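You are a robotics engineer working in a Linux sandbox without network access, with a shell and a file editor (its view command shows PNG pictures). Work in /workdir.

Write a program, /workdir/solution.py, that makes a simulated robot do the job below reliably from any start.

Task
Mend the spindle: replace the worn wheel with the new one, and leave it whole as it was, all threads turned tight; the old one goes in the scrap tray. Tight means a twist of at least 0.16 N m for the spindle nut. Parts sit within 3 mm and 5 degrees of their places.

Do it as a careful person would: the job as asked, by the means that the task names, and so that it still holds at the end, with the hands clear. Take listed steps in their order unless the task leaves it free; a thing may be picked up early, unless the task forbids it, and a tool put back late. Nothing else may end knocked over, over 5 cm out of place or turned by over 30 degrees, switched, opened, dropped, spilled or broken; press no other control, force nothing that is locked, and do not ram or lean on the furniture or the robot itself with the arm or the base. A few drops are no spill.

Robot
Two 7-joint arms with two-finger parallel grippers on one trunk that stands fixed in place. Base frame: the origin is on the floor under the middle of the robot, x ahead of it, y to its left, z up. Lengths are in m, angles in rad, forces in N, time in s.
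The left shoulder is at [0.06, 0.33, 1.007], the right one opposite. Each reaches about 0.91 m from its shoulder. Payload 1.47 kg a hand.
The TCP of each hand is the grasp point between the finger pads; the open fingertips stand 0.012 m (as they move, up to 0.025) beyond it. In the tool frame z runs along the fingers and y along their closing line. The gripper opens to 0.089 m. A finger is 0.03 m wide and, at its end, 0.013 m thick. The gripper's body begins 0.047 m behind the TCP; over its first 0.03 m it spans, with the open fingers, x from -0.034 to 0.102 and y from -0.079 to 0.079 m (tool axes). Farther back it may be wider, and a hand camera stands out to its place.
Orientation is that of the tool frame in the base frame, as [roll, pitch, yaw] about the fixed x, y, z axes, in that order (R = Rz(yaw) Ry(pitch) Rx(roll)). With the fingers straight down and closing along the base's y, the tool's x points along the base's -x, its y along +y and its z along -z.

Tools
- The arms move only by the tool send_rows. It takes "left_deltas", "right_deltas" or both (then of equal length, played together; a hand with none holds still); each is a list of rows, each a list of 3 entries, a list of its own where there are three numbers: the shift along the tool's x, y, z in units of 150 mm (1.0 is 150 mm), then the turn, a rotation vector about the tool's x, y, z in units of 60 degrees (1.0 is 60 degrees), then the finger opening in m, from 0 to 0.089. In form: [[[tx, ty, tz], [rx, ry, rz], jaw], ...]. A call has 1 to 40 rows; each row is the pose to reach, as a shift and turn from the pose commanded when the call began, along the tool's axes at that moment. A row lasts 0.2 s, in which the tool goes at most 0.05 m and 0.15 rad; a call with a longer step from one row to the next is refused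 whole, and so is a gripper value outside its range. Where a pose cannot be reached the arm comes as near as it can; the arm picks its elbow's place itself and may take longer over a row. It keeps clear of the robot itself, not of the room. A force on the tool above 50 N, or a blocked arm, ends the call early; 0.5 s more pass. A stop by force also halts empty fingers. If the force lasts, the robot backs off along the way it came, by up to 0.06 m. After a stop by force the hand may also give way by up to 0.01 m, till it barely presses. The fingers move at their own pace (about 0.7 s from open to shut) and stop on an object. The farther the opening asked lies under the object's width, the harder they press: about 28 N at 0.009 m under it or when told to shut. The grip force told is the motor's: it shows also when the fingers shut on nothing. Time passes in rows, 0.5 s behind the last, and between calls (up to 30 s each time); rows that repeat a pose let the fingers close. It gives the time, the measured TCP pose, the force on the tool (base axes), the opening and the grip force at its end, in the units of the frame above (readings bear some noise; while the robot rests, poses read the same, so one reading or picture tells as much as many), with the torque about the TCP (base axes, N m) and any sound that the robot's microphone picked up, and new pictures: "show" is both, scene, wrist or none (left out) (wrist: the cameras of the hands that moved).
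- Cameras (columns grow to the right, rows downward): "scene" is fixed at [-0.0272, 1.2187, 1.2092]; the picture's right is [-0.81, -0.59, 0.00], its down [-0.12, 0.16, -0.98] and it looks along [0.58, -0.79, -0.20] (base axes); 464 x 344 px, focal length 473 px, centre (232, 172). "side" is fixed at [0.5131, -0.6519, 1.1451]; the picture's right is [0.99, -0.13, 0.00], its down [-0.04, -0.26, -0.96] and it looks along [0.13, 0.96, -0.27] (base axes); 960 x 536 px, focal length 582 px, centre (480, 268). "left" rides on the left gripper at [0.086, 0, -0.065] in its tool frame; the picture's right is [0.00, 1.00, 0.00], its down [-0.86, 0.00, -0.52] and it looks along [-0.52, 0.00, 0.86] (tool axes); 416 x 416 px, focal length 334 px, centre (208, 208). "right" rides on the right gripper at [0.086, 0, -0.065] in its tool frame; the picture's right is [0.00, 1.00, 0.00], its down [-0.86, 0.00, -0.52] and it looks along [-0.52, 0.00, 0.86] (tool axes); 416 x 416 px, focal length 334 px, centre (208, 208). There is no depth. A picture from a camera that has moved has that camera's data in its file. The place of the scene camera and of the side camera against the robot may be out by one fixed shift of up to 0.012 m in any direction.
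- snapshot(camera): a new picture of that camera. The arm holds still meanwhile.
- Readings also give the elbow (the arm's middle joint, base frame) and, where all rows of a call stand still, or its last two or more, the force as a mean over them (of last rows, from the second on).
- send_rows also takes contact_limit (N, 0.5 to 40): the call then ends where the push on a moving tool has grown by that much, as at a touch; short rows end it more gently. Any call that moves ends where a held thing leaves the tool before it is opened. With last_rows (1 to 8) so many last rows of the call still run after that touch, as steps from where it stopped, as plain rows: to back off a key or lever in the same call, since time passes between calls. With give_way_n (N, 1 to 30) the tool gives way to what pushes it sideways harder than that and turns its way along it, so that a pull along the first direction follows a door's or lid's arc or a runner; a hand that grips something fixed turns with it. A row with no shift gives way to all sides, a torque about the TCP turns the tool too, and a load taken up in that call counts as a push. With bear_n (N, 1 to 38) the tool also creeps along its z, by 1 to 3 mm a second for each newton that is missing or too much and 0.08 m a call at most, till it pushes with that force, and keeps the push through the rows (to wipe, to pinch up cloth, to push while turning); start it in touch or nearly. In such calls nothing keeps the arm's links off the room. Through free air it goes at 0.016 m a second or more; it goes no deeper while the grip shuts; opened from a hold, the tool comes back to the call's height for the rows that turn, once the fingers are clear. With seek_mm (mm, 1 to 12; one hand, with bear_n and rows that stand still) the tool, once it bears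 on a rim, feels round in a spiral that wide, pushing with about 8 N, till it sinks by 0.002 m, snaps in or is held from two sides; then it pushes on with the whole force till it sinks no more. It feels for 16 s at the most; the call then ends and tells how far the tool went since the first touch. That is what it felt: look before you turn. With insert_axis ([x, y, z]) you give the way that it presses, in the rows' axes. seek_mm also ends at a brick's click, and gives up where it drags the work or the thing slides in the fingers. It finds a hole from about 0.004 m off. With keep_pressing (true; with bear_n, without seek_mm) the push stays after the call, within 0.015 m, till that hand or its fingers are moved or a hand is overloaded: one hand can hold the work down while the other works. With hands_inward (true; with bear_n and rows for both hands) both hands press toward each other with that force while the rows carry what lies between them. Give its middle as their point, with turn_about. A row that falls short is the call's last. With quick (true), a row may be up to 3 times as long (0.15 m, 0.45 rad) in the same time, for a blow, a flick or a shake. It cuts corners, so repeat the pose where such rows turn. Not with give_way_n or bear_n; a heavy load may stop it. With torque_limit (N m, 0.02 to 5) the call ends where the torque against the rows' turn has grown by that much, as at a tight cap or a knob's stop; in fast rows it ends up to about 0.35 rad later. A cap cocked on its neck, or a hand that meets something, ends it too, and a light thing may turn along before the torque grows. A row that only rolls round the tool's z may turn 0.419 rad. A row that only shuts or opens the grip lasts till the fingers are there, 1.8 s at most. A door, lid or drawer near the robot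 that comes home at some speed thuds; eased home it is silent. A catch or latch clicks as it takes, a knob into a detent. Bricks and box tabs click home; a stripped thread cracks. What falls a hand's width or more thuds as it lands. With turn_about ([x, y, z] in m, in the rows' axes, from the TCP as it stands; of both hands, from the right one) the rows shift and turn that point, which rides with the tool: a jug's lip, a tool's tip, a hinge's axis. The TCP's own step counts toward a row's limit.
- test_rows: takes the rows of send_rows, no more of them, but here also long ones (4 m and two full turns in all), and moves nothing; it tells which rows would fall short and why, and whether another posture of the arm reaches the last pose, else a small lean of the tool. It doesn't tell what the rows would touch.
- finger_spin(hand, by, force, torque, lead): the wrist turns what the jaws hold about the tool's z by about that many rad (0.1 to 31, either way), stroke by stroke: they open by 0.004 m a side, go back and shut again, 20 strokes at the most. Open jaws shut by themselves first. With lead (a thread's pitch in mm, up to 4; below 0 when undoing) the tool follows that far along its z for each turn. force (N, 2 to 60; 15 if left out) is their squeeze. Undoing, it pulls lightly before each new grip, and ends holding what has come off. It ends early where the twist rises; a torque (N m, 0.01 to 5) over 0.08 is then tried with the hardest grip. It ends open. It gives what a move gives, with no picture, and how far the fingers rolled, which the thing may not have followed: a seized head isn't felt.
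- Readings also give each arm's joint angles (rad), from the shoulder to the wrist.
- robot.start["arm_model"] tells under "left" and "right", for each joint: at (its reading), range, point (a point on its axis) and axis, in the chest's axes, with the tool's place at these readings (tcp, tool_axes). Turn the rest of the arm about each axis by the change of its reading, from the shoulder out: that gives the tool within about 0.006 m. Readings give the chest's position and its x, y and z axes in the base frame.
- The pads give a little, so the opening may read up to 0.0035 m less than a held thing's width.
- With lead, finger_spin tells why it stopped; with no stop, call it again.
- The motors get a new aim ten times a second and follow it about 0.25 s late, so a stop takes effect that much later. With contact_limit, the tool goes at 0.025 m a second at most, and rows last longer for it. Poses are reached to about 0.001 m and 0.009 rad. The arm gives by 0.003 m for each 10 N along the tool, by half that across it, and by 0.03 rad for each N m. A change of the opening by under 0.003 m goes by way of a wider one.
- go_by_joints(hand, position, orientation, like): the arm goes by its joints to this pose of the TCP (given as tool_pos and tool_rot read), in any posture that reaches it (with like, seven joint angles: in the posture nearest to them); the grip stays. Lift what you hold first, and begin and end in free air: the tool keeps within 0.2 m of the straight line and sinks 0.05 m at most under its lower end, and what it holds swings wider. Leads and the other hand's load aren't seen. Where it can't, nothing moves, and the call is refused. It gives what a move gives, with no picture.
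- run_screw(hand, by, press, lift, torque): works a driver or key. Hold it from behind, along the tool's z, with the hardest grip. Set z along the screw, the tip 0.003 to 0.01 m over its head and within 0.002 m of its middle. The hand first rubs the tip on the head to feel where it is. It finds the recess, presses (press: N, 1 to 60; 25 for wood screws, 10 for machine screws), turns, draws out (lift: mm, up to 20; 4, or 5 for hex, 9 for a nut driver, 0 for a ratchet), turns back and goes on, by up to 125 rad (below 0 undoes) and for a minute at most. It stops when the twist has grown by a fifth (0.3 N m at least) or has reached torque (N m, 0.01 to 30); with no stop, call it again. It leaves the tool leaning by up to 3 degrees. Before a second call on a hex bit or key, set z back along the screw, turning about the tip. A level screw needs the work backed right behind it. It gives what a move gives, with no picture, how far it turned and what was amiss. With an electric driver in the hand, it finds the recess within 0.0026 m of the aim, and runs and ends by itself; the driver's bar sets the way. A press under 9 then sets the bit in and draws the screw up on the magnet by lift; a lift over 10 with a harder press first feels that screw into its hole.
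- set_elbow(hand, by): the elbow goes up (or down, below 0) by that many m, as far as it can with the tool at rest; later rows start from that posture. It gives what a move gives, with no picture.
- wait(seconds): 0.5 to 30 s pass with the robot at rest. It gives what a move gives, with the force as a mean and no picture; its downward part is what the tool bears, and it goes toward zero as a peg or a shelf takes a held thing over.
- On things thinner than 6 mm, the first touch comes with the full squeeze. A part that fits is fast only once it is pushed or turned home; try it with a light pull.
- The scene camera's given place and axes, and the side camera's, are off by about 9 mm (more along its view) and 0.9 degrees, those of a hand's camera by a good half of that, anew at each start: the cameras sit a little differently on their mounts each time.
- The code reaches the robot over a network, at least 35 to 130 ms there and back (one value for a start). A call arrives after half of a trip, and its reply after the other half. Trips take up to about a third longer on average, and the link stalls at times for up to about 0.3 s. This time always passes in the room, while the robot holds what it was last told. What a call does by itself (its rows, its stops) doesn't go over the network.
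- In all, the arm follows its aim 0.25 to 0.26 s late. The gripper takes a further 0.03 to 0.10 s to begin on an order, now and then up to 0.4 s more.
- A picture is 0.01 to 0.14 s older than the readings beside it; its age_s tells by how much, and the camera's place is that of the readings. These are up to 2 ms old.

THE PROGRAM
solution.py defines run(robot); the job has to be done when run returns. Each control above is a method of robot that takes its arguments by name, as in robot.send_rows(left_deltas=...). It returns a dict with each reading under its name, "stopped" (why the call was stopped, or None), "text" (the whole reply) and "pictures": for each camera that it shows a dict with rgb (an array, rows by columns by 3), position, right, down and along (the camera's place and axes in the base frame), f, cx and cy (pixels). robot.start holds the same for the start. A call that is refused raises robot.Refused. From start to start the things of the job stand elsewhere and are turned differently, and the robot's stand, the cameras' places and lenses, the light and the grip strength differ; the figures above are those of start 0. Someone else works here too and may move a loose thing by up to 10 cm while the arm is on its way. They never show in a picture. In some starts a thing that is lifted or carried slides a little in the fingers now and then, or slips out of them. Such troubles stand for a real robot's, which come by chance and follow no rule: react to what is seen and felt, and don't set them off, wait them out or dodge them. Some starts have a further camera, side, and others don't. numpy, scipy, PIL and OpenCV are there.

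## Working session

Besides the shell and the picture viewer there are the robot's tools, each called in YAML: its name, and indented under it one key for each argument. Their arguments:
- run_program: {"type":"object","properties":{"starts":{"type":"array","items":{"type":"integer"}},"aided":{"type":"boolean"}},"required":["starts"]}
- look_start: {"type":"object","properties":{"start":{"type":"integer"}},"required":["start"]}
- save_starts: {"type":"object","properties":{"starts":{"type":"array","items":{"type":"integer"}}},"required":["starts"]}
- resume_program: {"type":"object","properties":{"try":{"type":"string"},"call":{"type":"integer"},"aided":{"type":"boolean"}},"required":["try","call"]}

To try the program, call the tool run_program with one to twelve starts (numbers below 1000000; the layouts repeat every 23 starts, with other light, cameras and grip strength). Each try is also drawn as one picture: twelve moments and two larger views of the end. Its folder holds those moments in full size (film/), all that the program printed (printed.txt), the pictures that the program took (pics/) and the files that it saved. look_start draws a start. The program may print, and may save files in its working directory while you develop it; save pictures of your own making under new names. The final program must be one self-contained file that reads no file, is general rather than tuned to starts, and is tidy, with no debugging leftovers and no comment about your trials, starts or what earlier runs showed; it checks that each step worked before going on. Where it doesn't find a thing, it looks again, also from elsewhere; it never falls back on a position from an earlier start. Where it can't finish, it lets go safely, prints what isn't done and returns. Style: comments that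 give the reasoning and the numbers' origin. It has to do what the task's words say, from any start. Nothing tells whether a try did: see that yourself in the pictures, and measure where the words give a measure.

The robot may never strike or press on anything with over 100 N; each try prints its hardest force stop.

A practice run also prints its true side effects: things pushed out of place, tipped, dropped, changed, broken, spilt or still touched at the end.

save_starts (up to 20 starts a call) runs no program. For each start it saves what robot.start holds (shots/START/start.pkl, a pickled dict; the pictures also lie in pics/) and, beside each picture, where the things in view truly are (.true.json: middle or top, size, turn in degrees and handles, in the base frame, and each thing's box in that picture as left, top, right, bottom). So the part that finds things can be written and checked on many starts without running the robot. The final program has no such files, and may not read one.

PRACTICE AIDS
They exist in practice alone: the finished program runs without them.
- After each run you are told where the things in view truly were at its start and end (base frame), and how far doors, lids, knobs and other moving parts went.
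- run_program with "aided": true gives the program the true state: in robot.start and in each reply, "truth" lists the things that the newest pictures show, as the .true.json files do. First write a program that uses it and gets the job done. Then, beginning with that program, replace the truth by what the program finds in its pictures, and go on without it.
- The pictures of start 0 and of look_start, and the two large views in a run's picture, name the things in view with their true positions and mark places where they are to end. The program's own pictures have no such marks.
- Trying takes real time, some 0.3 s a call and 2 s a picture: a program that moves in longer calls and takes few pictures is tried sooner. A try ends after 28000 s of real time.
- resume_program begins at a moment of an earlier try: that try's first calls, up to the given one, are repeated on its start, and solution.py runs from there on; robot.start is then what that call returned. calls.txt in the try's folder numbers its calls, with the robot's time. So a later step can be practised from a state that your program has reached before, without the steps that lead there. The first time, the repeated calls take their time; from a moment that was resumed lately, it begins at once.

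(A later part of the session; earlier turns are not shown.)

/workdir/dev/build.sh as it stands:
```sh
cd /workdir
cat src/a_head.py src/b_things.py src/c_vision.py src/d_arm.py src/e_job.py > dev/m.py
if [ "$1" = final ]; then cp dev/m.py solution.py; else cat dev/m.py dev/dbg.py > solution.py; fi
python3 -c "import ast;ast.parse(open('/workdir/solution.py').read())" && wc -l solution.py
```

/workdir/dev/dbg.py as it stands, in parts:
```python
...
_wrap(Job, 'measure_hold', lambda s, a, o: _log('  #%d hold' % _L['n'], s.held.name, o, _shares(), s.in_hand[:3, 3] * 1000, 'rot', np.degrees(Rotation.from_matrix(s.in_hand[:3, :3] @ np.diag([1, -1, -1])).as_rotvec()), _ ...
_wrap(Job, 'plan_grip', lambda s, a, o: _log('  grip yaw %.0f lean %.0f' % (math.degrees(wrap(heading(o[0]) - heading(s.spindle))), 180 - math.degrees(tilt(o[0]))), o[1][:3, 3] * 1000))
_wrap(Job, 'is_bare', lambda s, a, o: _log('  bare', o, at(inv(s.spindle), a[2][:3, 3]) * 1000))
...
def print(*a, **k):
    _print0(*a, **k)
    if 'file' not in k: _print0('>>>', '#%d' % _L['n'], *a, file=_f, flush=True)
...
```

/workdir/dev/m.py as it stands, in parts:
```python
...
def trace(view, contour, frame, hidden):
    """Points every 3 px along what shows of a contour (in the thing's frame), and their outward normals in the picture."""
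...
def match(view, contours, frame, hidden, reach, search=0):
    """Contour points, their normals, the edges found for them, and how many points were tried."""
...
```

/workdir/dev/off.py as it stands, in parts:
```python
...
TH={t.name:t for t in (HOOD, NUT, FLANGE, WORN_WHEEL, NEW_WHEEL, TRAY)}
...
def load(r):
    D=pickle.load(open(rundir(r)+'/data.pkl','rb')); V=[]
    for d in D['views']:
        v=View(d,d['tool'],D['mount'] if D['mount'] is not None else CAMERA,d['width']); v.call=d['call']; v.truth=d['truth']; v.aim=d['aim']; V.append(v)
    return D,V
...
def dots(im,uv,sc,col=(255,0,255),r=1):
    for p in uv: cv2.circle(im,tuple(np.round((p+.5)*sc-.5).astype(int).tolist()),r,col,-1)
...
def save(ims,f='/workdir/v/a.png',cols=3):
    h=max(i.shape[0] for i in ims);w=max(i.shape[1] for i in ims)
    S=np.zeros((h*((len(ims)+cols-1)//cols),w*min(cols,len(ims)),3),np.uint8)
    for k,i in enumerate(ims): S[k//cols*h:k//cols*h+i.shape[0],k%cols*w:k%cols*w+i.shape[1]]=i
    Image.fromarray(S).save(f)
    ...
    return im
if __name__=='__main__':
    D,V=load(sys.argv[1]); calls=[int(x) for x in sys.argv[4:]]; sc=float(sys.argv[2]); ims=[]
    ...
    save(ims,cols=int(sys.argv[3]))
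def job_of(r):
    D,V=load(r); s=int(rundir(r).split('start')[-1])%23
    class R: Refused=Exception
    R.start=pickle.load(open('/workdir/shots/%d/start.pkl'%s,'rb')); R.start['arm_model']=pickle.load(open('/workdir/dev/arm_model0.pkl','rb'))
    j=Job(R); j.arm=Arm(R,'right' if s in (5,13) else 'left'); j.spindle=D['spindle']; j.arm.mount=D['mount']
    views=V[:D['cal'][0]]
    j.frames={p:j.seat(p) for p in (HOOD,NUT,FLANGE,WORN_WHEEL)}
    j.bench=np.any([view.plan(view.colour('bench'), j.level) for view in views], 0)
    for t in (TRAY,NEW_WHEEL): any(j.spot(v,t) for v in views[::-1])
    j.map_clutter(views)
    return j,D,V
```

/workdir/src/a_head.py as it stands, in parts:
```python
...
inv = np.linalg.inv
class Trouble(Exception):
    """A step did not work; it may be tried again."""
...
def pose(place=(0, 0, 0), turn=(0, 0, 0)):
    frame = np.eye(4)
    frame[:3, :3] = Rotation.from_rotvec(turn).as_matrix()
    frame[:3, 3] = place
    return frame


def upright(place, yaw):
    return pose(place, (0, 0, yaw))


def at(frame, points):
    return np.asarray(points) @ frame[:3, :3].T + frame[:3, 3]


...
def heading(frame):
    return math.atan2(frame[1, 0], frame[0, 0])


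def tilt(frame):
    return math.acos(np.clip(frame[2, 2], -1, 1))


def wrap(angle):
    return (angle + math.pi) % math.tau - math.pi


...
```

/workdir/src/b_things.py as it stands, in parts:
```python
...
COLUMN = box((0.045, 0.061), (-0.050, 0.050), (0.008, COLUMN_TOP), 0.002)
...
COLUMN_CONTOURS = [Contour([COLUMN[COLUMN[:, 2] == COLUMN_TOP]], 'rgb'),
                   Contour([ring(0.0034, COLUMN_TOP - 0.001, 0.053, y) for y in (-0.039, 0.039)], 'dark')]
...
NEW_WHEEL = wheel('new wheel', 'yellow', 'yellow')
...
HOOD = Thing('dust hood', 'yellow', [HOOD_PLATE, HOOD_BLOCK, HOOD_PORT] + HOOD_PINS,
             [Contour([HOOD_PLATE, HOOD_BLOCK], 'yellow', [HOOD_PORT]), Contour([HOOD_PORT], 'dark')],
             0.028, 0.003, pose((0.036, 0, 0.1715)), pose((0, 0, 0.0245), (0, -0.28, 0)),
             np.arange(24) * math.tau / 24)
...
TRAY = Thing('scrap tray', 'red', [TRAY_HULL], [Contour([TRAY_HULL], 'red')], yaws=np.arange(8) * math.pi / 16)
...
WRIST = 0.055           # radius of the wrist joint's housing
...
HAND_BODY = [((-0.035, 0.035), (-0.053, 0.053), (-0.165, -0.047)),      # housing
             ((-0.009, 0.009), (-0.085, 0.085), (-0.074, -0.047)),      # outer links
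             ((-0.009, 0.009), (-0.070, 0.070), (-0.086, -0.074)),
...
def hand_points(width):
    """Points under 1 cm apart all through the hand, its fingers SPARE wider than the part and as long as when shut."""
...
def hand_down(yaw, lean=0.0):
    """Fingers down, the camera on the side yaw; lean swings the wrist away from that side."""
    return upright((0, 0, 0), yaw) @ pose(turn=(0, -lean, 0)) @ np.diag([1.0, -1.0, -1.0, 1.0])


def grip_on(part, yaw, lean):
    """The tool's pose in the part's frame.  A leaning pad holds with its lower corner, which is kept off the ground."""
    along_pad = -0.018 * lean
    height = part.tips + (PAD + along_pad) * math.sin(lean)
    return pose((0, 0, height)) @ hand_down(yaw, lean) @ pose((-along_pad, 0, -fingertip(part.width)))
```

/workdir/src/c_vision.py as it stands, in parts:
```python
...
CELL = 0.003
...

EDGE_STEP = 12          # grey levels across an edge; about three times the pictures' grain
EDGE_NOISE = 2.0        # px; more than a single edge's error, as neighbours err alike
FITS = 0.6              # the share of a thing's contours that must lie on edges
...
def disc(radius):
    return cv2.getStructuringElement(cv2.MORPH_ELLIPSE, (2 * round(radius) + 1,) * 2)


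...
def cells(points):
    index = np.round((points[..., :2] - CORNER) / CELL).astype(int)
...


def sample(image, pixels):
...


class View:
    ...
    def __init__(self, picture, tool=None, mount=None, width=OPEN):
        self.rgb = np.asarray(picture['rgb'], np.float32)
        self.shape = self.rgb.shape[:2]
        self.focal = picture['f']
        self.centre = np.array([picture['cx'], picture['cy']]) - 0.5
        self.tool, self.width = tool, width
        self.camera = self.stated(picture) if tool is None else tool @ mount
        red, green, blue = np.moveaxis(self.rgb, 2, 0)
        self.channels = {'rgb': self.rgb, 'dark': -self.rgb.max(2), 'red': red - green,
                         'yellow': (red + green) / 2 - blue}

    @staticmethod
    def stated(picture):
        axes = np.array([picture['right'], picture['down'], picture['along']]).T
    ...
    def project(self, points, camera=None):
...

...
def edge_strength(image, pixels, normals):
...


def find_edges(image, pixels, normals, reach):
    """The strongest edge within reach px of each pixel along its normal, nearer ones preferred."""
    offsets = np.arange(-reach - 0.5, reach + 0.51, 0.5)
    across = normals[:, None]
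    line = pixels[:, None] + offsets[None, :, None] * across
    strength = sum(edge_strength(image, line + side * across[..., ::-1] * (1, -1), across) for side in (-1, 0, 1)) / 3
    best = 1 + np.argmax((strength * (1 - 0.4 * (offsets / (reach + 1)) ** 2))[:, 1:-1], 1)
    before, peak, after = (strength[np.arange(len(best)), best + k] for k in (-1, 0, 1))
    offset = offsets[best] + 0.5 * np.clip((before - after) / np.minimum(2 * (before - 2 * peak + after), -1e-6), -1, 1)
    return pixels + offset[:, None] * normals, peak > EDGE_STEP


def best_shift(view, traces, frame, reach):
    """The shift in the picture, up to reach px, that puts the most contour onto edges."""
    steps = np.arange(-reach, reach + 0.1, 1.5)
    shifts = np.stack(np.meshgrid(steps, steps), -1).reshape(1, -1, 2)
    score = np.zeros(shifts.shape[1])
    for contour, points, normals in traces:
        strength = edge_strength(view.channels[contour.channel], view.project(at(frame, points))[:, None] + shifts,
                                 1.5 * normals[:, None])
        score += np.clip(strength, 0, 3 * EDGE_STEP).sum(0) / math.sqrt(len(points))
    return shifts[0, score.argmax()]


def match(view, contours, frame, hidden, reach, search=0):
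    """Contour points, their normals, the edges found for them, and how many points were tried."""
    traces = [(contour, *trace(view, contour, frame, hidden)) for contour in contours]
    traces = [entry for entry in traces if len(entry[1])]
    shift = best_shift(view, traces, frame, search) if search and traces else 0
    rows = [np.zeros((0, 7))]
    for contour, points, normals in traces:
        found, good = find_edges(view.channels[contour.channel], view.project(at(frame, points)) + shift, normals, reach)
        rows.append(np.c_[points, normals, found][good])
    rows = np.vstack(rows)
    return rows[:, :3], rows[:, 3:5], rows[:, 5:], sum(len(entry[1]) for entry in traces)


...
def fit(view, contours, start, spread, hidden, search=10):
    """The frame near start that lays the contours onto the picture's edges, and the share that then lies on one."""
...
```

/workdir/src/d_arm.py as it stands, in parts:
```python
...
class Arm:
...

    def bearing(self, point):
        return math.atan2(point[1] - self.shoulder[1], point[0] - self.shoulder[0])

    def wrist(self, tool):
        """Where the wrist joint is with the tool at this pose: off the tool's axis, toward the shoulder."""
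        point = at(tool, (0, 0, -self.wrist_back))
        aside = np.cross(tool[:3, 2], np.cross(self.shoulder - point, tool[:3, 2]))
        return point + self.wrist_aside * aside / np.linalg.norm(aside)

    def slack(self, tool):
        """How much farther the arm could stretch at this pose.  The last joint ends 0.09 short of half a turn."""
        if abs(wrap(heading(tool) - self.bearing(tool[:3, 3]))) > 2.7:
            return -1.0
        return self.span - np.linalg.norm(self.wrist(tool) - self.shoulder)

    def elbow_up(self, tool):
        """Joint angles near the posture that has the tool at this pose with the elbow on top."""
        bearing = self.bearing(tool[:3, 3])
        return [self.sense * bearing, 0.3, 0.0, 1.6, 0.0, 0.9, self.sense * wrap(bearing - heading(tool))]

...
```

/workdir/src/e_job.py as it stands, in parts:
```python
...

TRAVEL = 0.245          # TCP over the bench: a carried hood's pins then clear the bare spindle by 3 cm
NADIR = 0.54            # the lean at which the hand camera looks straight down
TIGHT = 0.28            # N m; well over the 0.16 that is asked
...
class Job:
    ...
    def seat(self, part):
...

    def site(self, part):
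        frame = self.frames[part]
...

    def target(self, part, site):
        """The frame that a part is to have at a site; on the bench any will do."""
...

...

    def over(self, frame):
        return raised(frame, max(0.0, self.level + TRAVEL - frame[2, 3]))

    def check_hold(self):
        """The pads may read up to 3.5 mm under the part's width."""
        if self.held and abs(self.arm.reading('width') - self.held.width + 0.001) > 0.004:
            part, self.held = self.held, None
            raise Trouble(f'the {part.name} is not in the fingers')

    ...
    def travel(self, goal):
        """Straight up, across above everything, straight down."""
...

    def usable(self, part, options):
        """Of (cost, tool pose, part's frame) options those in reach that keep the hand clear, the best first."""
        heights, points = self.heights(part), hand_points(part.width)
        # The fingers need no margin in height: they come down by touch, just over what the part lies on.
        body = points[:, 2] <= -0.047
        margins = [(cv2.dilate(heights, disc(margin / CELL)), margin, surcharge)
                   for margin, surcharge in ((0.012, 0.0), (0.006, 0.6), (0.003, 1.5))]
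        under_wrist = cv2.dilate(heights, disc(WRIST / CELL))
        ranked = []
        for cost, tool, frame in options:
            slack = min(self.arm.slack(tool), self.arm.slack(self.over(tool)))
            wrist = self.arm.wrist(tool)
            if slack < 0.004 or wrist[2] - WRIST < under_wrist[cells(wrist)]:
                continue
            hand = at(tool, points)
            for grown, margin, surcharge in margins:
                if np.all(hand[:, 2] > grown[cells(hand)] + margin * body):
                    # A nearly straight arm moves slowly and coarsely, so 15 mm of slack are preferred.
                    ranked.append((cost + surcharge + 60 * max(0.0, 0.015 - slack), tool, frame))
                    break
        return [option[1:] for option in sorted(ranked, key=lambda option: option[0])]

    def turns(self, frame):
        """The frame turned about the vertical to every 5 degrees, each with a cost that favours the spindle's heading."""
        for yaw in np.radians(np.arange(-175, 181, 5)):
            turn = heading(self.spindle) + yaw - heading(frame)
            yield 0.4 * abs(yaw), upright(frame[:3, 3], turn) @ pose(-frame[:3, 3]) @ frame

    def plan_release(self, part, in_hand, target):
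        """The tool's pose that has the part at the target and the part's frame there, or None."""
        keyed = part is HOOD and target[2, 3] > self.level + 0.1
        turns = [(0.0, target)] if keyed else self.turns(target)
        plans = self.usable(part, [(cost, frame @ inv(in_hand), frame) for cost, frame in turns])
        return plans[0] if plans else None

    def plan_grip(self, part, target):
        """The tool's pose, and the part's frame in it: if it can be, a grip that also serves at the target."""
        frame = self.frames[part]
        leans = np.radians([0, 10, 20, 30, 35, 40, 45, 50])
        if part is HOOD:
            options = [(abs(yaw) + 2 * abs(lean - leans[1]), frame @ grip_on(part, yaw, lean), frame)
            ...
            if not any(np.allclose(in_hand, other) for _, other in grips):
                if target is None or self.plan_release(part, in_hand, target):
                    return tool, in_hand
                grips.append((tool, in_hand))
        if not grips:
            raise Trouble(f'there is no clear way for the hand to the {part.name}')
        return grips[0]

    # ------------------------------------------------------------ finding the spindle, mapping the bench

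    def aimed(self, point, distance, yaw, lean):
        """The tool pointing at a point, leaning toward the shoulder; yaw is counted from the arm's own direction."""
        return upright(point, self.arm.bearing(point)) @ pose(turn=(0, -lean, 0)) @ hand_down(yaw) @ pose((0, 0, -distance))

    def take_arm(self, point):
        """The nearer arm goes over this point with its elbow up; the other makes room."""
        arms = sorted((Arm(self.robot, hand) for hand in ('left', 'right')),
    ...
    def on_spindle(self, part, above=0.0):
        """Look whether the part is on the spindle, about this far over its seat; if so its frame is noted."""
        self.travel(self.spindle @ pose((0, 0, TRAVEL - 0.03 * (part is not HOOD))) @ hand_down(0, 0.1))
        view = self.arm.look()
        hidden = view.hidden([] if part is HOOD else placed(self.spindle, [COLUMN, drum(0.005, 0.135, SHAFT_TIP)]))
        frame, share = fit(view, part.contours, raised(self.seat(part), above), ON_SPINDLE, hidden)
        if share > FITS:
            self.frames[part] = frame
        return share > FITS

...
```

View /workdir/v/a.png

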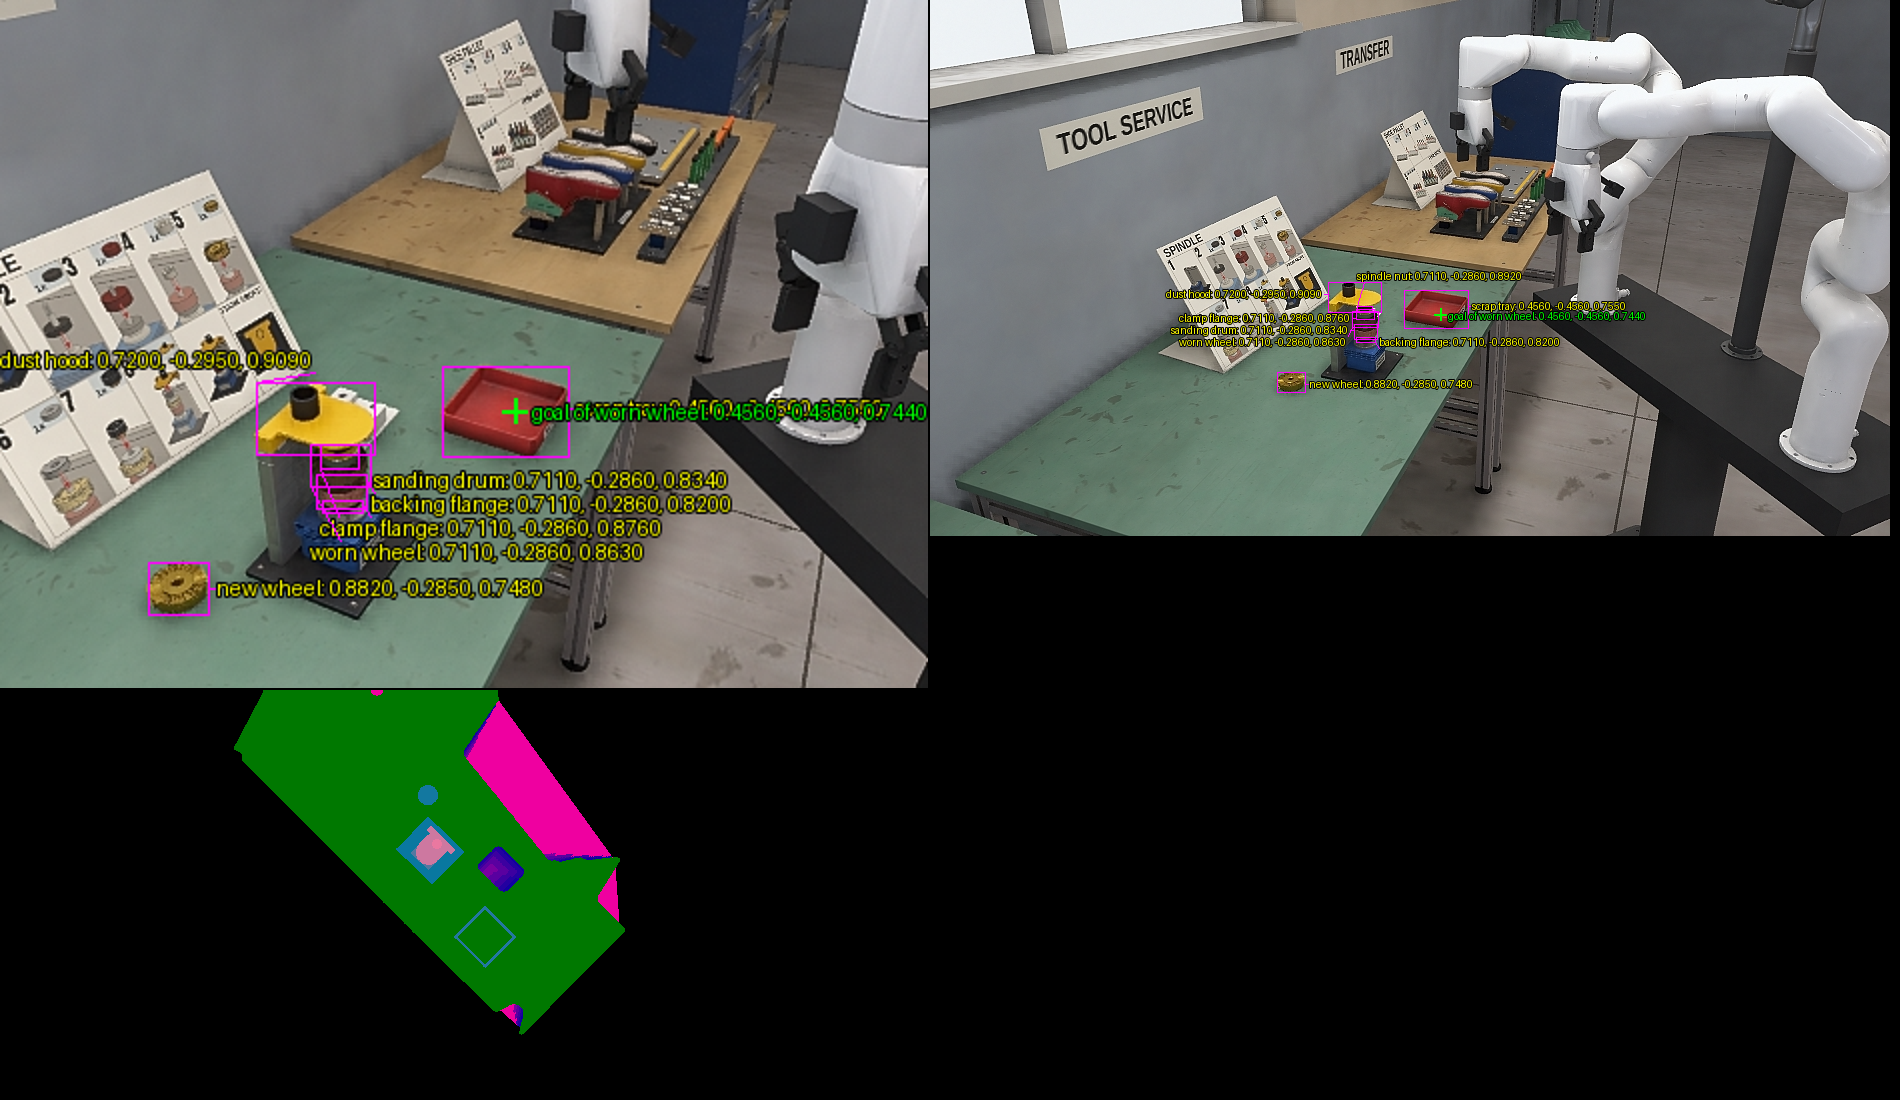

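```bash
cd /workdir && bash dev/build.sh && grep -n "hold\|spot\|on_spindle" runs/015_start0/log.txt | cut -c1-190; python3 dev/off.py 015_start13 1.5 3 97 91 126 152 146 132
```

```text
1214 solution.py
3:  #37 spot scrap tray True [1.0] err [-1.2  0.4  0.9]
4:  #37 spot new wheel False [] err [-629. -422. -740.] true [0.629, 0.422, 0.748] tilt 0/0.0 age 0
5:  #37 spot new wheel True [0.98] err [-0.9  0.9  0.8] true [0.629, 0.422, 0.748] tilt 0/0.1 age 0
13:  #53 hold dust hood True [0.72, 0.71, 0.75] [-4.9  0.3 28.5] rot [  0.3 -12.2   0.2] err [-0.2  0.2  2.6] true [0.636, 0.571, 0.785] tilt 16/13.9 age 0
15:  #59 spot dust hood True [0.92] err [-0.1 -0.2  0.6] true [0.638, 0.572, 0.755] tilt 17/16.3 age 0
25:  #90 hold spindle nut True [1.0, 0.61, 1.0] [ 1.7  0.2 27.6] rot [0.  0.1 0. ] err [ 1.3 -0.   1.9] true [0.648, 0.109, 0.781] tilt 0/0.0 age 0
27:  #96 spot spindle nut True [0.82] err [ 0.6 -1.1  1.4] true [0.648, 0.109, 0.75] tilt 0/0.1 age 0
33:  #114 hold clamp flange True [0.97, 0.89, 0.98] [ 0.3  0.2 24.2] rot [ 0.  -1.1 -0. ] err [0.3 1.2 1.7] true [0.688, 0.373, 0.776] tilt 0/1.1 age 0
35:  #120 spot clamp flange True [1.0] err [0.1 1.9 1.7] true [0.687, 0.372, 0.745] tilt 0/0.8 age 0
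40:  #134 spot scrap tray True [1.0] err [-0.2  0.8  0.9]
41:  #140 hold worn wheel True [0.87, 0.86, 0.87] [-5.9  0.4 26.5] rot [  0.  -11.2   0.1] err [-1.3 -1.4 -0.1] true [0.646, -0.048, 0.78] tilt 0/1.1 age 0
43:  #146 spot worn wheel True [0.77] err [ 0.6 -0.5  0.6] true [0.647, -0.049, 0.752] tilt 0/0.4 age 0
47:  #152 spot new wheel True [0.74] err [-1.4 -0.2  0.6] true [0.629, 0.422, 0.748] tilt 0/0.3 age 0
50:  #162 hold new wheel True [0.83, 0.43, 0.83] [-1.   0.7 23.1] rot [-0.5 -1.  -0.1] err [-2.1 -0.5 -0.4] true [0.707, 0.25, 0.924] tilt 0/1.2 age 0
56:  #173 on_spindle new wheel True [0.73] off seat [0.3 0.6 0.2] err [0.1 0.9 1. ] true [0.705, 0.25, 0.863] tilt 0/0.6 age 0
60:  #179 spot clamp flange True [0.99] err [1.3 0.9 1.7] true [0.687, 0.372, 0.745] tilt 0/0.8 age 0
63:  #193 hold clamp flange True [0.9, 0.91, 0.47] [ 0.2  0.2 26. ] rot [ 0.3  1.3 -0. ] err [ 0.5 -0.8  2.5] true [0.705, 0.251, 0.917] tilt 1/1.4 age 0
68:  #203 on_spindle clamp flange True [1.0] off seat [1.1 0.7 2.7] err [1.1 0.9 3.5] true [0.705, 0.25, 0.876] tilt 0/0.9 age 0
72:  #209 spot spindle nut True [0.84] err [ 0.3 -0.4  1.4] true [0.648, 0.109, 0.75] tilt 0/0.1 age 0
75:  #219 hold spindle nut True [0.99, 0.98, 0.99] [ 0.5  0.2 27.8] rot [-0.3  0.4  0. ] err [ 1.7 -0.   2.1] true [0.704, 0.25, 0.926] tilt 1/0.5 age 0
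81:  #230 on_spindle spindle nut True [0.89] off seat [1.  0.  9.1] err [1.  0.2 3. ] true [0.705, 0.25, 0.899] tilt 0/0.5 age 0
84:  #241 on_spindle spindle nut True [0.88] off seat [ 1.2 -0.1  5.8] err [1.2 0.1 1.7] true [0.705, 0.25, 0.897] tilt 0/0.7 age 0
86:  #252 on_spindle spindle nut True [0.91] off seat [ 0.9 -0.8  3.7] err [ 0.9 -0.7  2.6] true [0.705, 0.25, 0.894] tilt 0/0.7 age 0
88:  #263 on_spindle spindle nut True [0.89] off seat [ 1.1 -0.4  2. ] err [ 1.1 -0.3  2.8] true [0.705, 0.25, 0.892] tilt 0/0.7 age 0
92:  #269 spot dust hood True [0.93] err [-0.2 -0.7  0.3] true [0.638, 0.572, 0.755] tilt 17/16.5 age 0
95:  #278 hold dust hood True [0.71, 0.71, 0.58] [-4.6  0.1 28.7] rot [-0.5 -9.2 -0. ] err [-0.4 -0.   1.1] true [0.718, 0.25, 0.954] tilt 0/0.8 age 0
100:  #288 on_spindle dust hood True [0.69, 0.92] off seat [ 0.2 -0.1  0.1] err [0.2 0.2 1. ] true [0.718, 0.25, 0.909] tilt 0/0.3 age 0
```

View /workdir/v/a.png

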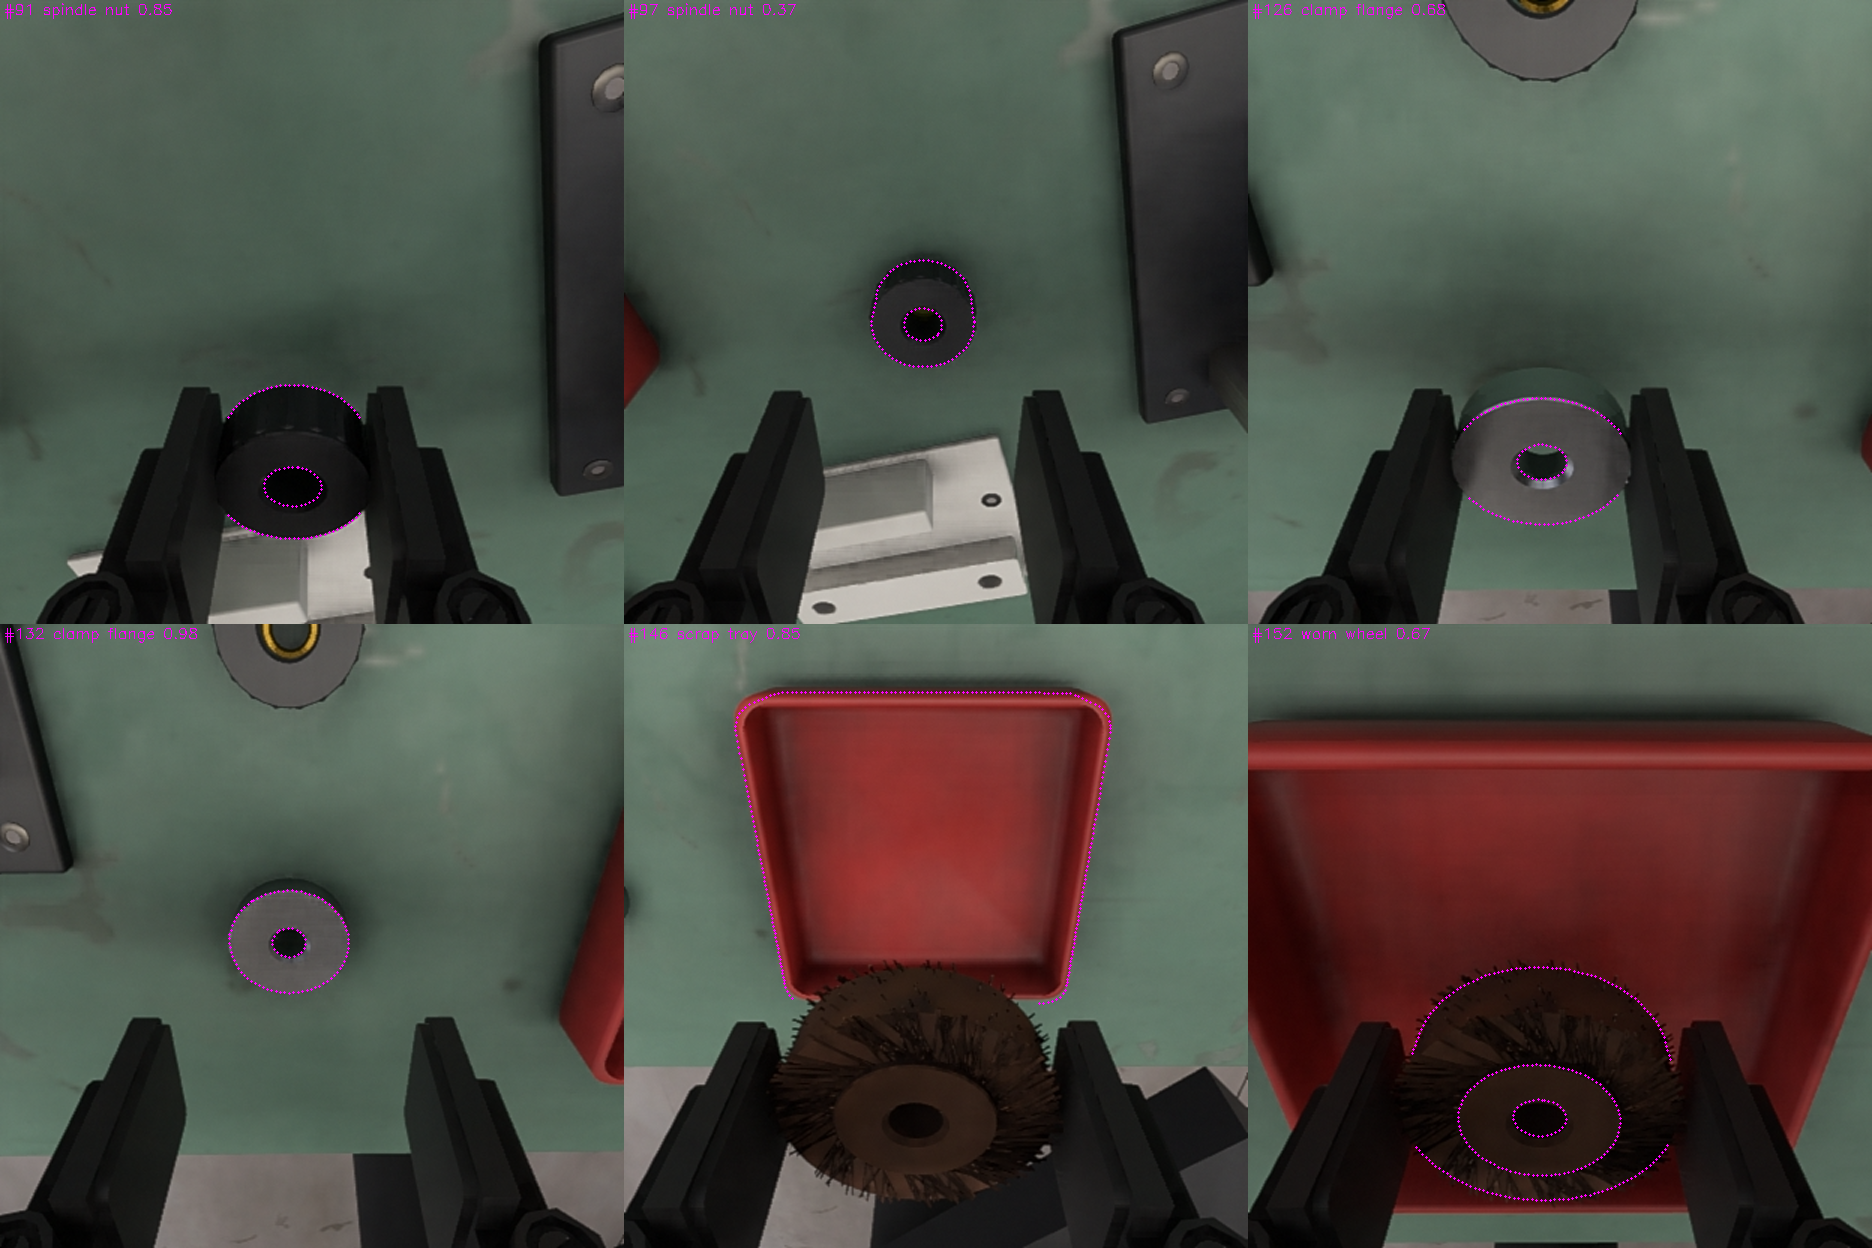

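```bash
cd /workdir && cat > /tmp/n.py <<'E'
import sys; sys.path.insert(0,'/workdir/dev')
from off import *
for s in range(23):
    st=pickle.load(open(f'/workdir/shots/{s}/start.pkl','rb')); o=[]
    for h in ('left','right'):
        rgb=np.asarray(st['pictures'][h]['rgb'],np.float32)
        d=np.abs(rgb[2:]-rgb[:-2]).max(2); b=rgb[1:-1].max(2)
        lo=(b<50); 
        o.append((np.median(d), d[d<8].mean().round(2), d[lo&(d<8)].mean().round(2) if lo.any() else None, np.median(b)))
    print(s,[tuple(round(float(x),2) for x in k) for k in o])
E
python3 /tmp/n.py
```

```text
0 [(2.0, 1.87, 1.78, 118.0), (2.0, 1.99, 2.02, 99.0)]
1 [(2.0, 2.18, 1.74, 142.0), (2.0, 2.42, 1.57, 144.0)]
2 [(2.0, 1.92, 1.79, 106.0), (2.0, 1.94, 1.88, 97.0)]
3 [(2.0, 1.97, 1.92, 108.0), (2.0, 2.07, 1.96, 110.0)]
4 [(2.0, 2.25, 1.62, 147.0), (2.0, 2.21, 1.7, 151.0)]
5 [(2.0, 2.03, 1.71, 137.0), (2.0, 2.25, 1.87, 153.0)]
6 [(2.0, 2.18, 1.67, 135.0), (2.0, 2.31, 1.63, 135.0)]
7 [(2.0, 2.15, 1.7, 131.0), (2.0, 2.16, 1.66, 125.0)]
8 [(2.0, 2.27, 1.95, 167.0), (2.0, 2.25, 1.77, 133.0)]
9 [(2.0, 2.1, 1.86, 118.0), (2.0, 2.19, 1.75, 137.0)]
10 [(2.0, 1.89, 1.75, 115.0), (2.0, 2.0, 1.79, 112.0)]
11 [(2.0, 2.27, 1.81, 141.0), (2.0, 2.23, 1.75, 138.0)]
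12 [(2.0, 2.04, 1.64, 131.0), (2.0, 2.18, 1.67, 132.0)]
13 [(2.0, 2.05, 1.72, 147.0), (2.0, 1.93, 1.8, 114.0)]
14 [(2.0, 2.38, 1.91, 186.0), (2.0, 2.39, 1.67, 164.0)]
15 [(2.0, 2.24, 1.72, 154.0), (2.0, 2.25, 1.77, 132.0)]
16 [(2.0, 1.92, 1.8, 123.0), (2.0, 2.05, 1.77, 113.0)]
17 [(2.0, 2.09, 1.72, 120.0), (2.0, 2.17, 1.77, 120.0)]
18 [(2.0, 2.24, 1.61, 154.0), (2.0, 2.16, 1.73, 138.0)]
19 [(2.0, 2.2, 1.76, 148.0), (2.0, 2.23, 1.71, 124.0)]
20 [(2.0, 2.12, 1.74, 134.0), (2.0, 2.25, 2.69, 142.0)]
21 [(2.0, 2.25, 1.78, 145.0), (2.0, 2.12, 1.76, 123.0)]
22 [(2.0, 1.87, 1.77, 113.0), (2.0, 2.02, 1.8, 110.0)]
```

```bash
cd /workdir && head -5 runs/015_start0/calls.txt | cut -c1-200; python3 - <<'E'
import re,collections
L=open('/workdir/runs/015_start0/calls.txt').read().split('\n')
prev=0;T=collections.Counter();N=collections.Counter();big=[]
for l in L:
    m=re.match(r'\s*(\d+)\D+?([\d.]+)\s*s?\s+(\w+)',l)
    if not m: continue
print(L[40:75])
E
```

```text
1 3.9 s send_rows
2 6.4 s go_by_joints
3 7.5 s wait
4 7.5 s snapshot
5 10.9 s send_rows
['41 53.8 s send_rows', '42 55.6 s send_rows', '43 56.5 s send_rows', '44 58.5 s send_rows', '45 61.8 s send_rows', '46 63.3 s go_by_joints', '47 64.4 s wait', '48 64.4 s snapshot', '49 65.3 s send_rows', '50 66.0 s go_by_joints', '51 67.6 s send_rows', '52 68.6 s wait', '53 68.7 s snapshot', '54 69.8 s send_rows', '55 71.2 s send_rows', '56 72.2 s send_rows', '57 73.6 s send_rows', '58 74.7 s wait', '59 74.7 s snapshot', '60 77.2 s send_rows', '61 79.7 s send_rows', '62 80.5 s go_by_joints', '63 81.4 s send_rows', '64 82.2 s go_by_joints', '65 83.2 s send_rows', '66 145.9 s finger_spin', '67 146.9 s send_rows', '68 147.7 s go_by_joints', '69 148.6 s send_rows', '70 211.6 s finger_spin', '71 212.5 s send_rows', '72 213.3 s go_by_joints',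 '73 214.2 s send_rows', '74 277.6 s finger_spin', '75 278.5 s send_rows']
```

```bash
cd /workdir && python3 - <<'E'
import re
def sub(f,a,b,n=1):
    s=open(f).read(); assert s.count(a)>=1,(f,a); 
    assert n!=1 or s.count(a)==1,(f,a,s.count(a))
    open(f,'w').write(s.replace(a,b))
open('dev/ed.py','w').write('''def sub(f,a,b,n=1):
    f='/workdir/src/'+f if not f.startswith('/') else f
    s=open(f).read(); assert s.count(a)>=1,(f,a)
    assert n!=1 or s.count(a)==1,(f,a,s.count(a))
    open(f,'w').write(s.replace(a,b))
def between(f,a,b,new):
    f='/workdir/src/'+f if not f.startswith('/') else f
    s=open(f).read(); i=s.index(a); j=s.index(b,i) if b else len(s)
    open(f,'w').write(s[:i]+new+s[j:])
''')
import sys; sys.path.insert(0,'dev')
from ed import *
sub('a_head.py','''    return math.atan2(frame[1, 0], frame[0, 0])''','''    return np.arctan2(frame[..., 1, 0], frame[..., 0, 0])''')
sub('b_things.py','((-0.009, 0.009), (-0.085, 0.085), (-0.074, -0.047)),','((-0.009, 0.009), (-0.080, 0.080), (-0.074, -0.047)),')
between('d_arm.py','    def bearing(self, point):','    def elbow_up','''    def bearing(self, point):
        return np.arctan2(point[..., 1] - self.shoulder[1], point[..., 0] - self.shoulder[0])

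    def wrist(self, tools):
        """Where the wrist joint is with the tool at these poses: off the tool's axis, toward the shoulder."""
        axis = tools[..., :3, 2]
        point = tools[..., :3, 3] - self.wrist_back * axis
        aside = np.cross(axis, np.cross(self.shoulder - point, axis))
        return point + self.wrist_aside * aside / np.linalg.norm(aside, axis=-1, keepdims=True)

    def slack(self, tools):
        """How much farther the arm could stretch at these poses.  The last joint ends 0.09 short of half a turn."""
        twisted = np.abs(wrap(heading(tools) - self.bearing(tools[..., :3, 3]))) > 2.7
        return self.span - np.linalg.norm(self.wrist(tools) - self.shoulder, axis=-1) - twisted

''')
sub('e_job.py','''TRAVEL = 0.245          # TCP over the bench: a carried hood's pins then clear the bare spindle by 3 cm
''','''HIGH = 0.245            # TCP over the bench: the fingers, or a carried hood's pins, clear the spindle by 3 cm
LOW = 0.21              # the same while the hood lies on the bench
''')
between('e_job.py','    def over(self, frame):','    def check_hold','''    def over(self, tools):
        """These poses lifted to the height at which the hand travels."""
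        height = LOW if HOOD in self.frames and self.site(HOOD) != 'spindle' else HIGH
        tools = tools.copy()
        tools[..., 2, 3] = np.maximum(tools[..., 2, 3], self.level + height)
        return tools

''')
between('e_job.py','    def usable(self, part, options):','    # ------------------------------------------------------------ finding the spindle','''    def usable(self, part, options):
        """Of (cost, tool pose, part's frame) options those in reach that keep the hand clear, the best first."""
        costs, tools, frames = map(np.array, zip(*options))
        heights, points = self.heights(part), hand_points(part.width)
        slack = np.minimum(self.arm.slack(tools), self.arm.slack(self.over(tools)))
        wrists = self.arm.wrist(tools)
        possible = (slack > 0.003) & (wrists[:, 2] - WRIST > cv2.dilate(heights, disc(WRIST / CELL))[cells(wrists)])
        # A nearly straight arm moves slowly and coarsely, so 15 mm of slack are preferred.
        costs = costs + 60 * np.maximum(0.0, 0.015 - slack)
        surcharges = {0.012: 0.0, 0.006: 0.6, 0.003: 1.5}      # for less room around the hand
        grown = {room: cv2.dilate(heights, disc(room / CELL)) for room in surcharges}
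        # The fingers need no room in height: they come down by touch, just over what the part lies on.
        body = points[:, 2] <= -0.047
        for _, room, k in sorted((costs[k] + surcharges[room], room, k) for k in np.flatnonzero(possible) for room in grown):
            hand = at(tools[k], points)
            if possible[k] and np.all(hand[:, 2] > grown[room][cells(hand)] + room * body):
                possible[k] = False
                yield tools[k], frames[k]

    def turns(self, frame):
        """The frame turned about the vertical to every 2 degrees, each with a cost that favours the spindle's heading."""
        for yaw in np.radians(np.arange(-178, 181, 2)):
            turn = heading(self.spindle) + yaw - heading(frame)
            yield 0.4 * abs(yaw), upright(frame[:3, 3], turn) @ pose(-frame[:3, 3]) @ frame

    def plan_release(self, part, in_hand, target):
        """The tool's pose that has the part at the target and the part's frame there, or None."""
        keyed = part is HOOD and target[2, 3] > self.level + 0.1
        turns = [(0.0, target)] if keyed else self.turns(target)
        return next(self.usable(part, [(cost, frame @ inv(in_hand), frame) for cost, frame in turns]), None)

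    def plan_grip(self, part, target):
        """The tool's pose, and the part's frame in it: if it can be, a grip that also serves at the target."""
        frame = self.frames[part]
        if part is HOOD:
            options = [(abs(yaw) + 2 * abs(lean - 0.17), frame @ grip_on(part, yaw, lean), frame)
                       for yaw in np.arange(-11, 13) * math.pi / 12 for lean in np.radians(np.arange(0, 51, 10))]
        else:
            grips = {lean: grip_on(part, 0, lean) for lean in np.radians([0, 10, 20, 25, *range(30, 51, 2)])}
            options = [(cost + 2 * lean, turned @ grip, turned)
                       for cost, turned in self.turns(frame) for lean, grip in grips.items()]
        tried = []
        for tool, frame in self.usable(part, options):
            in_hand = inv(tool) @ frame
            if not any(np.allclose(in_hand, other) for _, other in tried):
                if target is None or self.plan_release(part, in_hand, target):
                    return tool, in_hand
                tried.append((tool, in_hand))
        if not tried:
            raise Trouble(f'there is no clear way for the hand to the {part.name}')
        return tried[0]

''')
sub('e_job.py','''        self.travel(self.spindle @ pose((0, 0, TRAVEL - 0.03 * (part is not HOOD))) @ hand_down(0, 0.1))''',
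'''        self.travel(self.over(self.spindle @ hand_down(0, 0.1)))''')
# edges
sub('c_vision.py','''EDGE_STEP = 12          # grey levels across an edge; about three times the pictures' grain
''','')
sub('c_vision.py','''                         'yellow': (red + green) / 2 - blue}
''','''                         'yellow': (red + green) / 2 - blue}
        # The least step that counts as an edge: four times the grain, and more where bright surfaces are mottled.
        self.edge_step = 4 + 0.06 * cv2.GaussianBlur(self.rgb.max(2), (0, 0), 3)
''')
sub('c_vision.py','''def find_edges(image, pixels, normals, reach):
    """The strongest edge within reach px of each pixel along its normal, nearer ones preferred."""
''','''def find_edges(view, channel, pixels, normals, reach):
    """The strongest edge within reach px of each pixel along its normal, nearer ones preferred."""
    image = view.channels[channel]
''')
sub('c_vision.py','peak > EDGE_STEP','peak > sample(view.edge_step, pixels[None])[0]')
sub('c_vision.py','''        strength = edge_strength(view.channels[contour.channel], view.project(at(frame, points))[:, None] + shifts,
                                 1.5 * normals[:, None])
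        score += np.clip(strength, 0, 3 * EDGE_STEP).sum(0) / math.sqrt(len(points))''','''        pixels = view.project(at(frame, points))[:, None] + shifts
        strength = edge_strength(view.channels[contour.channel], pixels, 1.5 * normals[:, None])
        score += np.clip(strength / sample(view.edge_step, pixels), 0, 3).sum(0) / math.sqrt(len(points))''')
sub('c_vision.py','find_edges(view.channels[contour.channel], view.project','find_edges(view, contour.channel, view.project')
E
bash dev/build.sh; cat > /tmp/p.py <<'E'
import sys; sys.path.insert(0,'/workdir/dev')
from off import *
import time
j,D,V=job_of('015_start13')
sp=j.spindle
j.frames={TRAY:j.frames[TRAY],NEW_WHEEL:j.frames[NEW_WHEEL],HOOD:sp@pose((-0.08,0.3,0))@HOOD.rest}
w0=j.frames[NEW_WHEEL]
rng=np.random.default_rng(0)
for k in range(10):
    j.spindle=pose(rng.normal(size=3)*0.0007*(k>0))@sp
    j.frames[NEW_WHEEL]=pose(rng.normal(size=3)*0.001*(k>0))@w0
    t=time.time()
    try:
        tool,ih=j.plan_grip(NEW_WHEEL,j.seat(NEW_WHEEL))
        h=at(inv(sp)@tool,hand_points(0.058)); d=np.linalg.norm(np.maximum(0,np.maximum(COLUMN.min(0)-h,h-COLUMN.max(0))),axis=1).min()
        print('yaw %.0f lean %.0f'%(np.degrees(wrap(heading(tool)-heading(sp))),180-np.degrees(tilt(tool))),'slack',j.arm.slack(tool)*1000,j.arm.slack(j.over(tool))*1000,'clear',d*1000,time.time()-t)
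    except Trouble as e: print(e,time.time()-t)
for r in ('015_start13','015_start0'):
    D,V=load(r)
    print([(f[1][:5],round(f[-1],2),round(fit(V[f[0]],TH[f[1]].contours if f[1] in TH else COLUMN_CONTOURS,f[2],f[3],np.unpackbits(f[4]).reshape(416,416)>0,f[5])[1],2)) for f in D['fits']].__repr__().replace('np.float64',''))
E
python3 /tmp/p.py
```

```text
1217 solution.py
yaw 10 lean 40 slack 8.951404871785362 5.972544176791605 clear 5.0671709276645265 0.12147331237792969
there is no clear way for the hand to the new wheel 0.08149123191833496
yaw 10 lean 42 slack 13.045959175985612 11.92708802470377 clear 2.424200974414148 0.14124464988708496
yaw 10 lean 40 slack 7.765206011052905 4.776162312043031 clear 5.601637154192582 0.16710352897644043
there is no clear way for the hand to the new wheel 0.1294088363647461
yaw 10 lean 40 slack 8.42967772129899 5.425793890630359 clear 5.425452659083535 0.16774892807006836
yaw 10 lean 40 slack 7.877035462307558 4.659166707489781 clear 5.188259683715698 0.16702675819396973
yaw 10 lean 40 slack 9.25222901520728 5.9878366059098465 clear 4.147783339912479 0.19611883163452148
there is no clear way for the hand to the new wheel 0.13231110572814941
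yaw 10 lean 40 slack 8.382985298695411 5.459427622983681 clear 4.761013845595116 0.14594578742980957
[('dust ', (0.22), (0.19)), ('dust ', (0.19), (0.19)), ('dust ', (0.19), (0.2)), ('dust ', (0.23), (0.3)), ('dust ', (0.23), (0.24)), ('dust ', (0.23), (0.34)), ('dust ', (0.95), (0.96)), ('dust ', (0.95), (0.96)), ('dust ', (0.95), (0.96)), ('scrap', (1.0), (1.0)), ('new w', (0.93), (0.93)), ('dust ', (0.73), (0.75)), ('dust ', (0.73), (0.75)), ('dust ', (0.64), (0.84)), ('dust ', (0.91), (0.91)), ('spind', (0.85), (0.92)), ('spind', (0.52), (0.58)), ('spind', (0.85), (0.92)), ('spind', (0.37), (0.4)), ('spind', (0.43), (0.43)), ('spind', (1.0), (1.0)), ('clamp', (0.68), (0.77)), ('clamp', (0.68), (0.73)), ('clamp', (0.45), (0.46)), ('clamp', (0.98), (0.99)), ('scrap', (0.85), (0.85)), ('worn ', (0.67), (0.79)), ('worn ', (0.42), (0.47)), ('worn ', (0.56), (0.52)), ('worn ', (0.87), (0.9))]
[('dust ', (1.0), (1.0)), ('dust ', (1.0), (1.0)), ('dust ', (1.0), (1.0)), ('scrap', (1.0), (1.0)), ('new w', (0.98), (0.98)), ('dust ', (0.72), (0.73)), ('dust ', (0.71), (0.72)), ('dust ', (0.75), (0.75)), ('dust ', (0.92), (0.92)), ('spind', (1.0), (1.0)), ('spind', (0.61), (0.57)), ('spind', (1.0), (1.0)), ('spind', (0.82), (0.83)), ('clamp', (0.97), (0.97)), ('clamp', (0.89), (0.43)), ('clamp', (0.98), (0.98)), ('clamp', (1.0), (1.0)), ('scrap', (1.0), (1.0)), ('worn ', (0.87), (0.9)), ('worn ', (0.86), (0.9)), ('worn ', (0.87), (0.91)), ('worn ', (0.77), (0.82)), ('new w', (0.74), (0.77)), ('new w', (0.83), (0.84)), ('new w', (0.43), (0.42)), ('new w', (0.83), (0.82)), ('new w', (0.73), (0.77)), ('clamp', (0.99), (0.99)), ('clamp', (0.9), (0.89)), ('clamp', (0.91), (0.92)), ('clamp', (0.47), (0.45)), ('clamp', (1.0), (1.0)), ('spind', (0.84), (0.83)), ('spind', (0.99), (1.0)),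 ('spind', (0.98), (0.99)), ('spind', (0.99), (1.0)), ('spind', (0.89), (0.91)), ('spind', (0.88), (0.91)), ('spind', (0.91), (0.91)), ('spind', (0.89), (0.89)), ('dust ', (0.93), (0.93)), ('dust ', (0.71), (0.72)), ('dust ', (0.71), (0.72)), ('dust ', (0.58), (0.57)), ('colum', (0.69), (0.7)), ('dust ', (0.92), (0.92))]
```

```bash
cd /workdir && cat >> dev/off.py <<'E'
def zoom(v,name,frame,hidden,sc=7,half=60,gain=2.0,txt=''):
    cs=TH[name].contours if name in TH else COLUMN_CONTOURS
    im=cv2.resize(np.clip(255*(v.rgb/255)**(1/gain),0,255).astype(np.uint8),None,fx=sc,fy=sc,interpolation=cv2.INTER_CUBIC)
    for c in cs:
        p,n=trace(v,c,frame,hidden); dots(im,v.project(at(frame,p)),sc,r=1)
    p,n,f,t=match(v,cs,frame,hidden,2); dots(im,f,sc,(0,255,0),1)
    c=np.clip(v.project(frame[:3,3]),half,416-half).astype(int)
    im=im[(c[1]-half)*sc:(c[1]+half)*sc,(c[0]-half)*sc:(c[0]+half)*sc].copy()
    cv2.putText(im,'#%d %s'%(v.call,txt),(3,14),0,0.5,(255,0,255),1); return im
def hid(f): return np.unpackbits(f[4]).reshape(416,416)>0
E
python3 - <<'E'
s=open('/workdir/dev/off.py').read()
i=s.index("if __name__=='__main__':"); j=s.index('def job_of')
open('/workdir/dev/off.py','w').write(s[:i]+s[j:]+s[i:j])
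E
cat > /tmp/p.py <<'E'
import sys; sys.path.insert(0,'/workdir/dev')
from off import *
ims=[]
for r,cs in (('015_start13',(97,91)),('015_start0',(96,230,263,203))):
    D,V=load(r)
    for c in cs:
        f=max([f for f in D['fits'] if V[f[0]].call==c],key=lambda f:f[-1])
        ims.append(zoom(V[f[0]],f[1],f[6],hid(f),5,60,txt='%.2f'%f[-1]))
save(ims)
E
python3 /tmp/p.py
```

```text
(no output)
```

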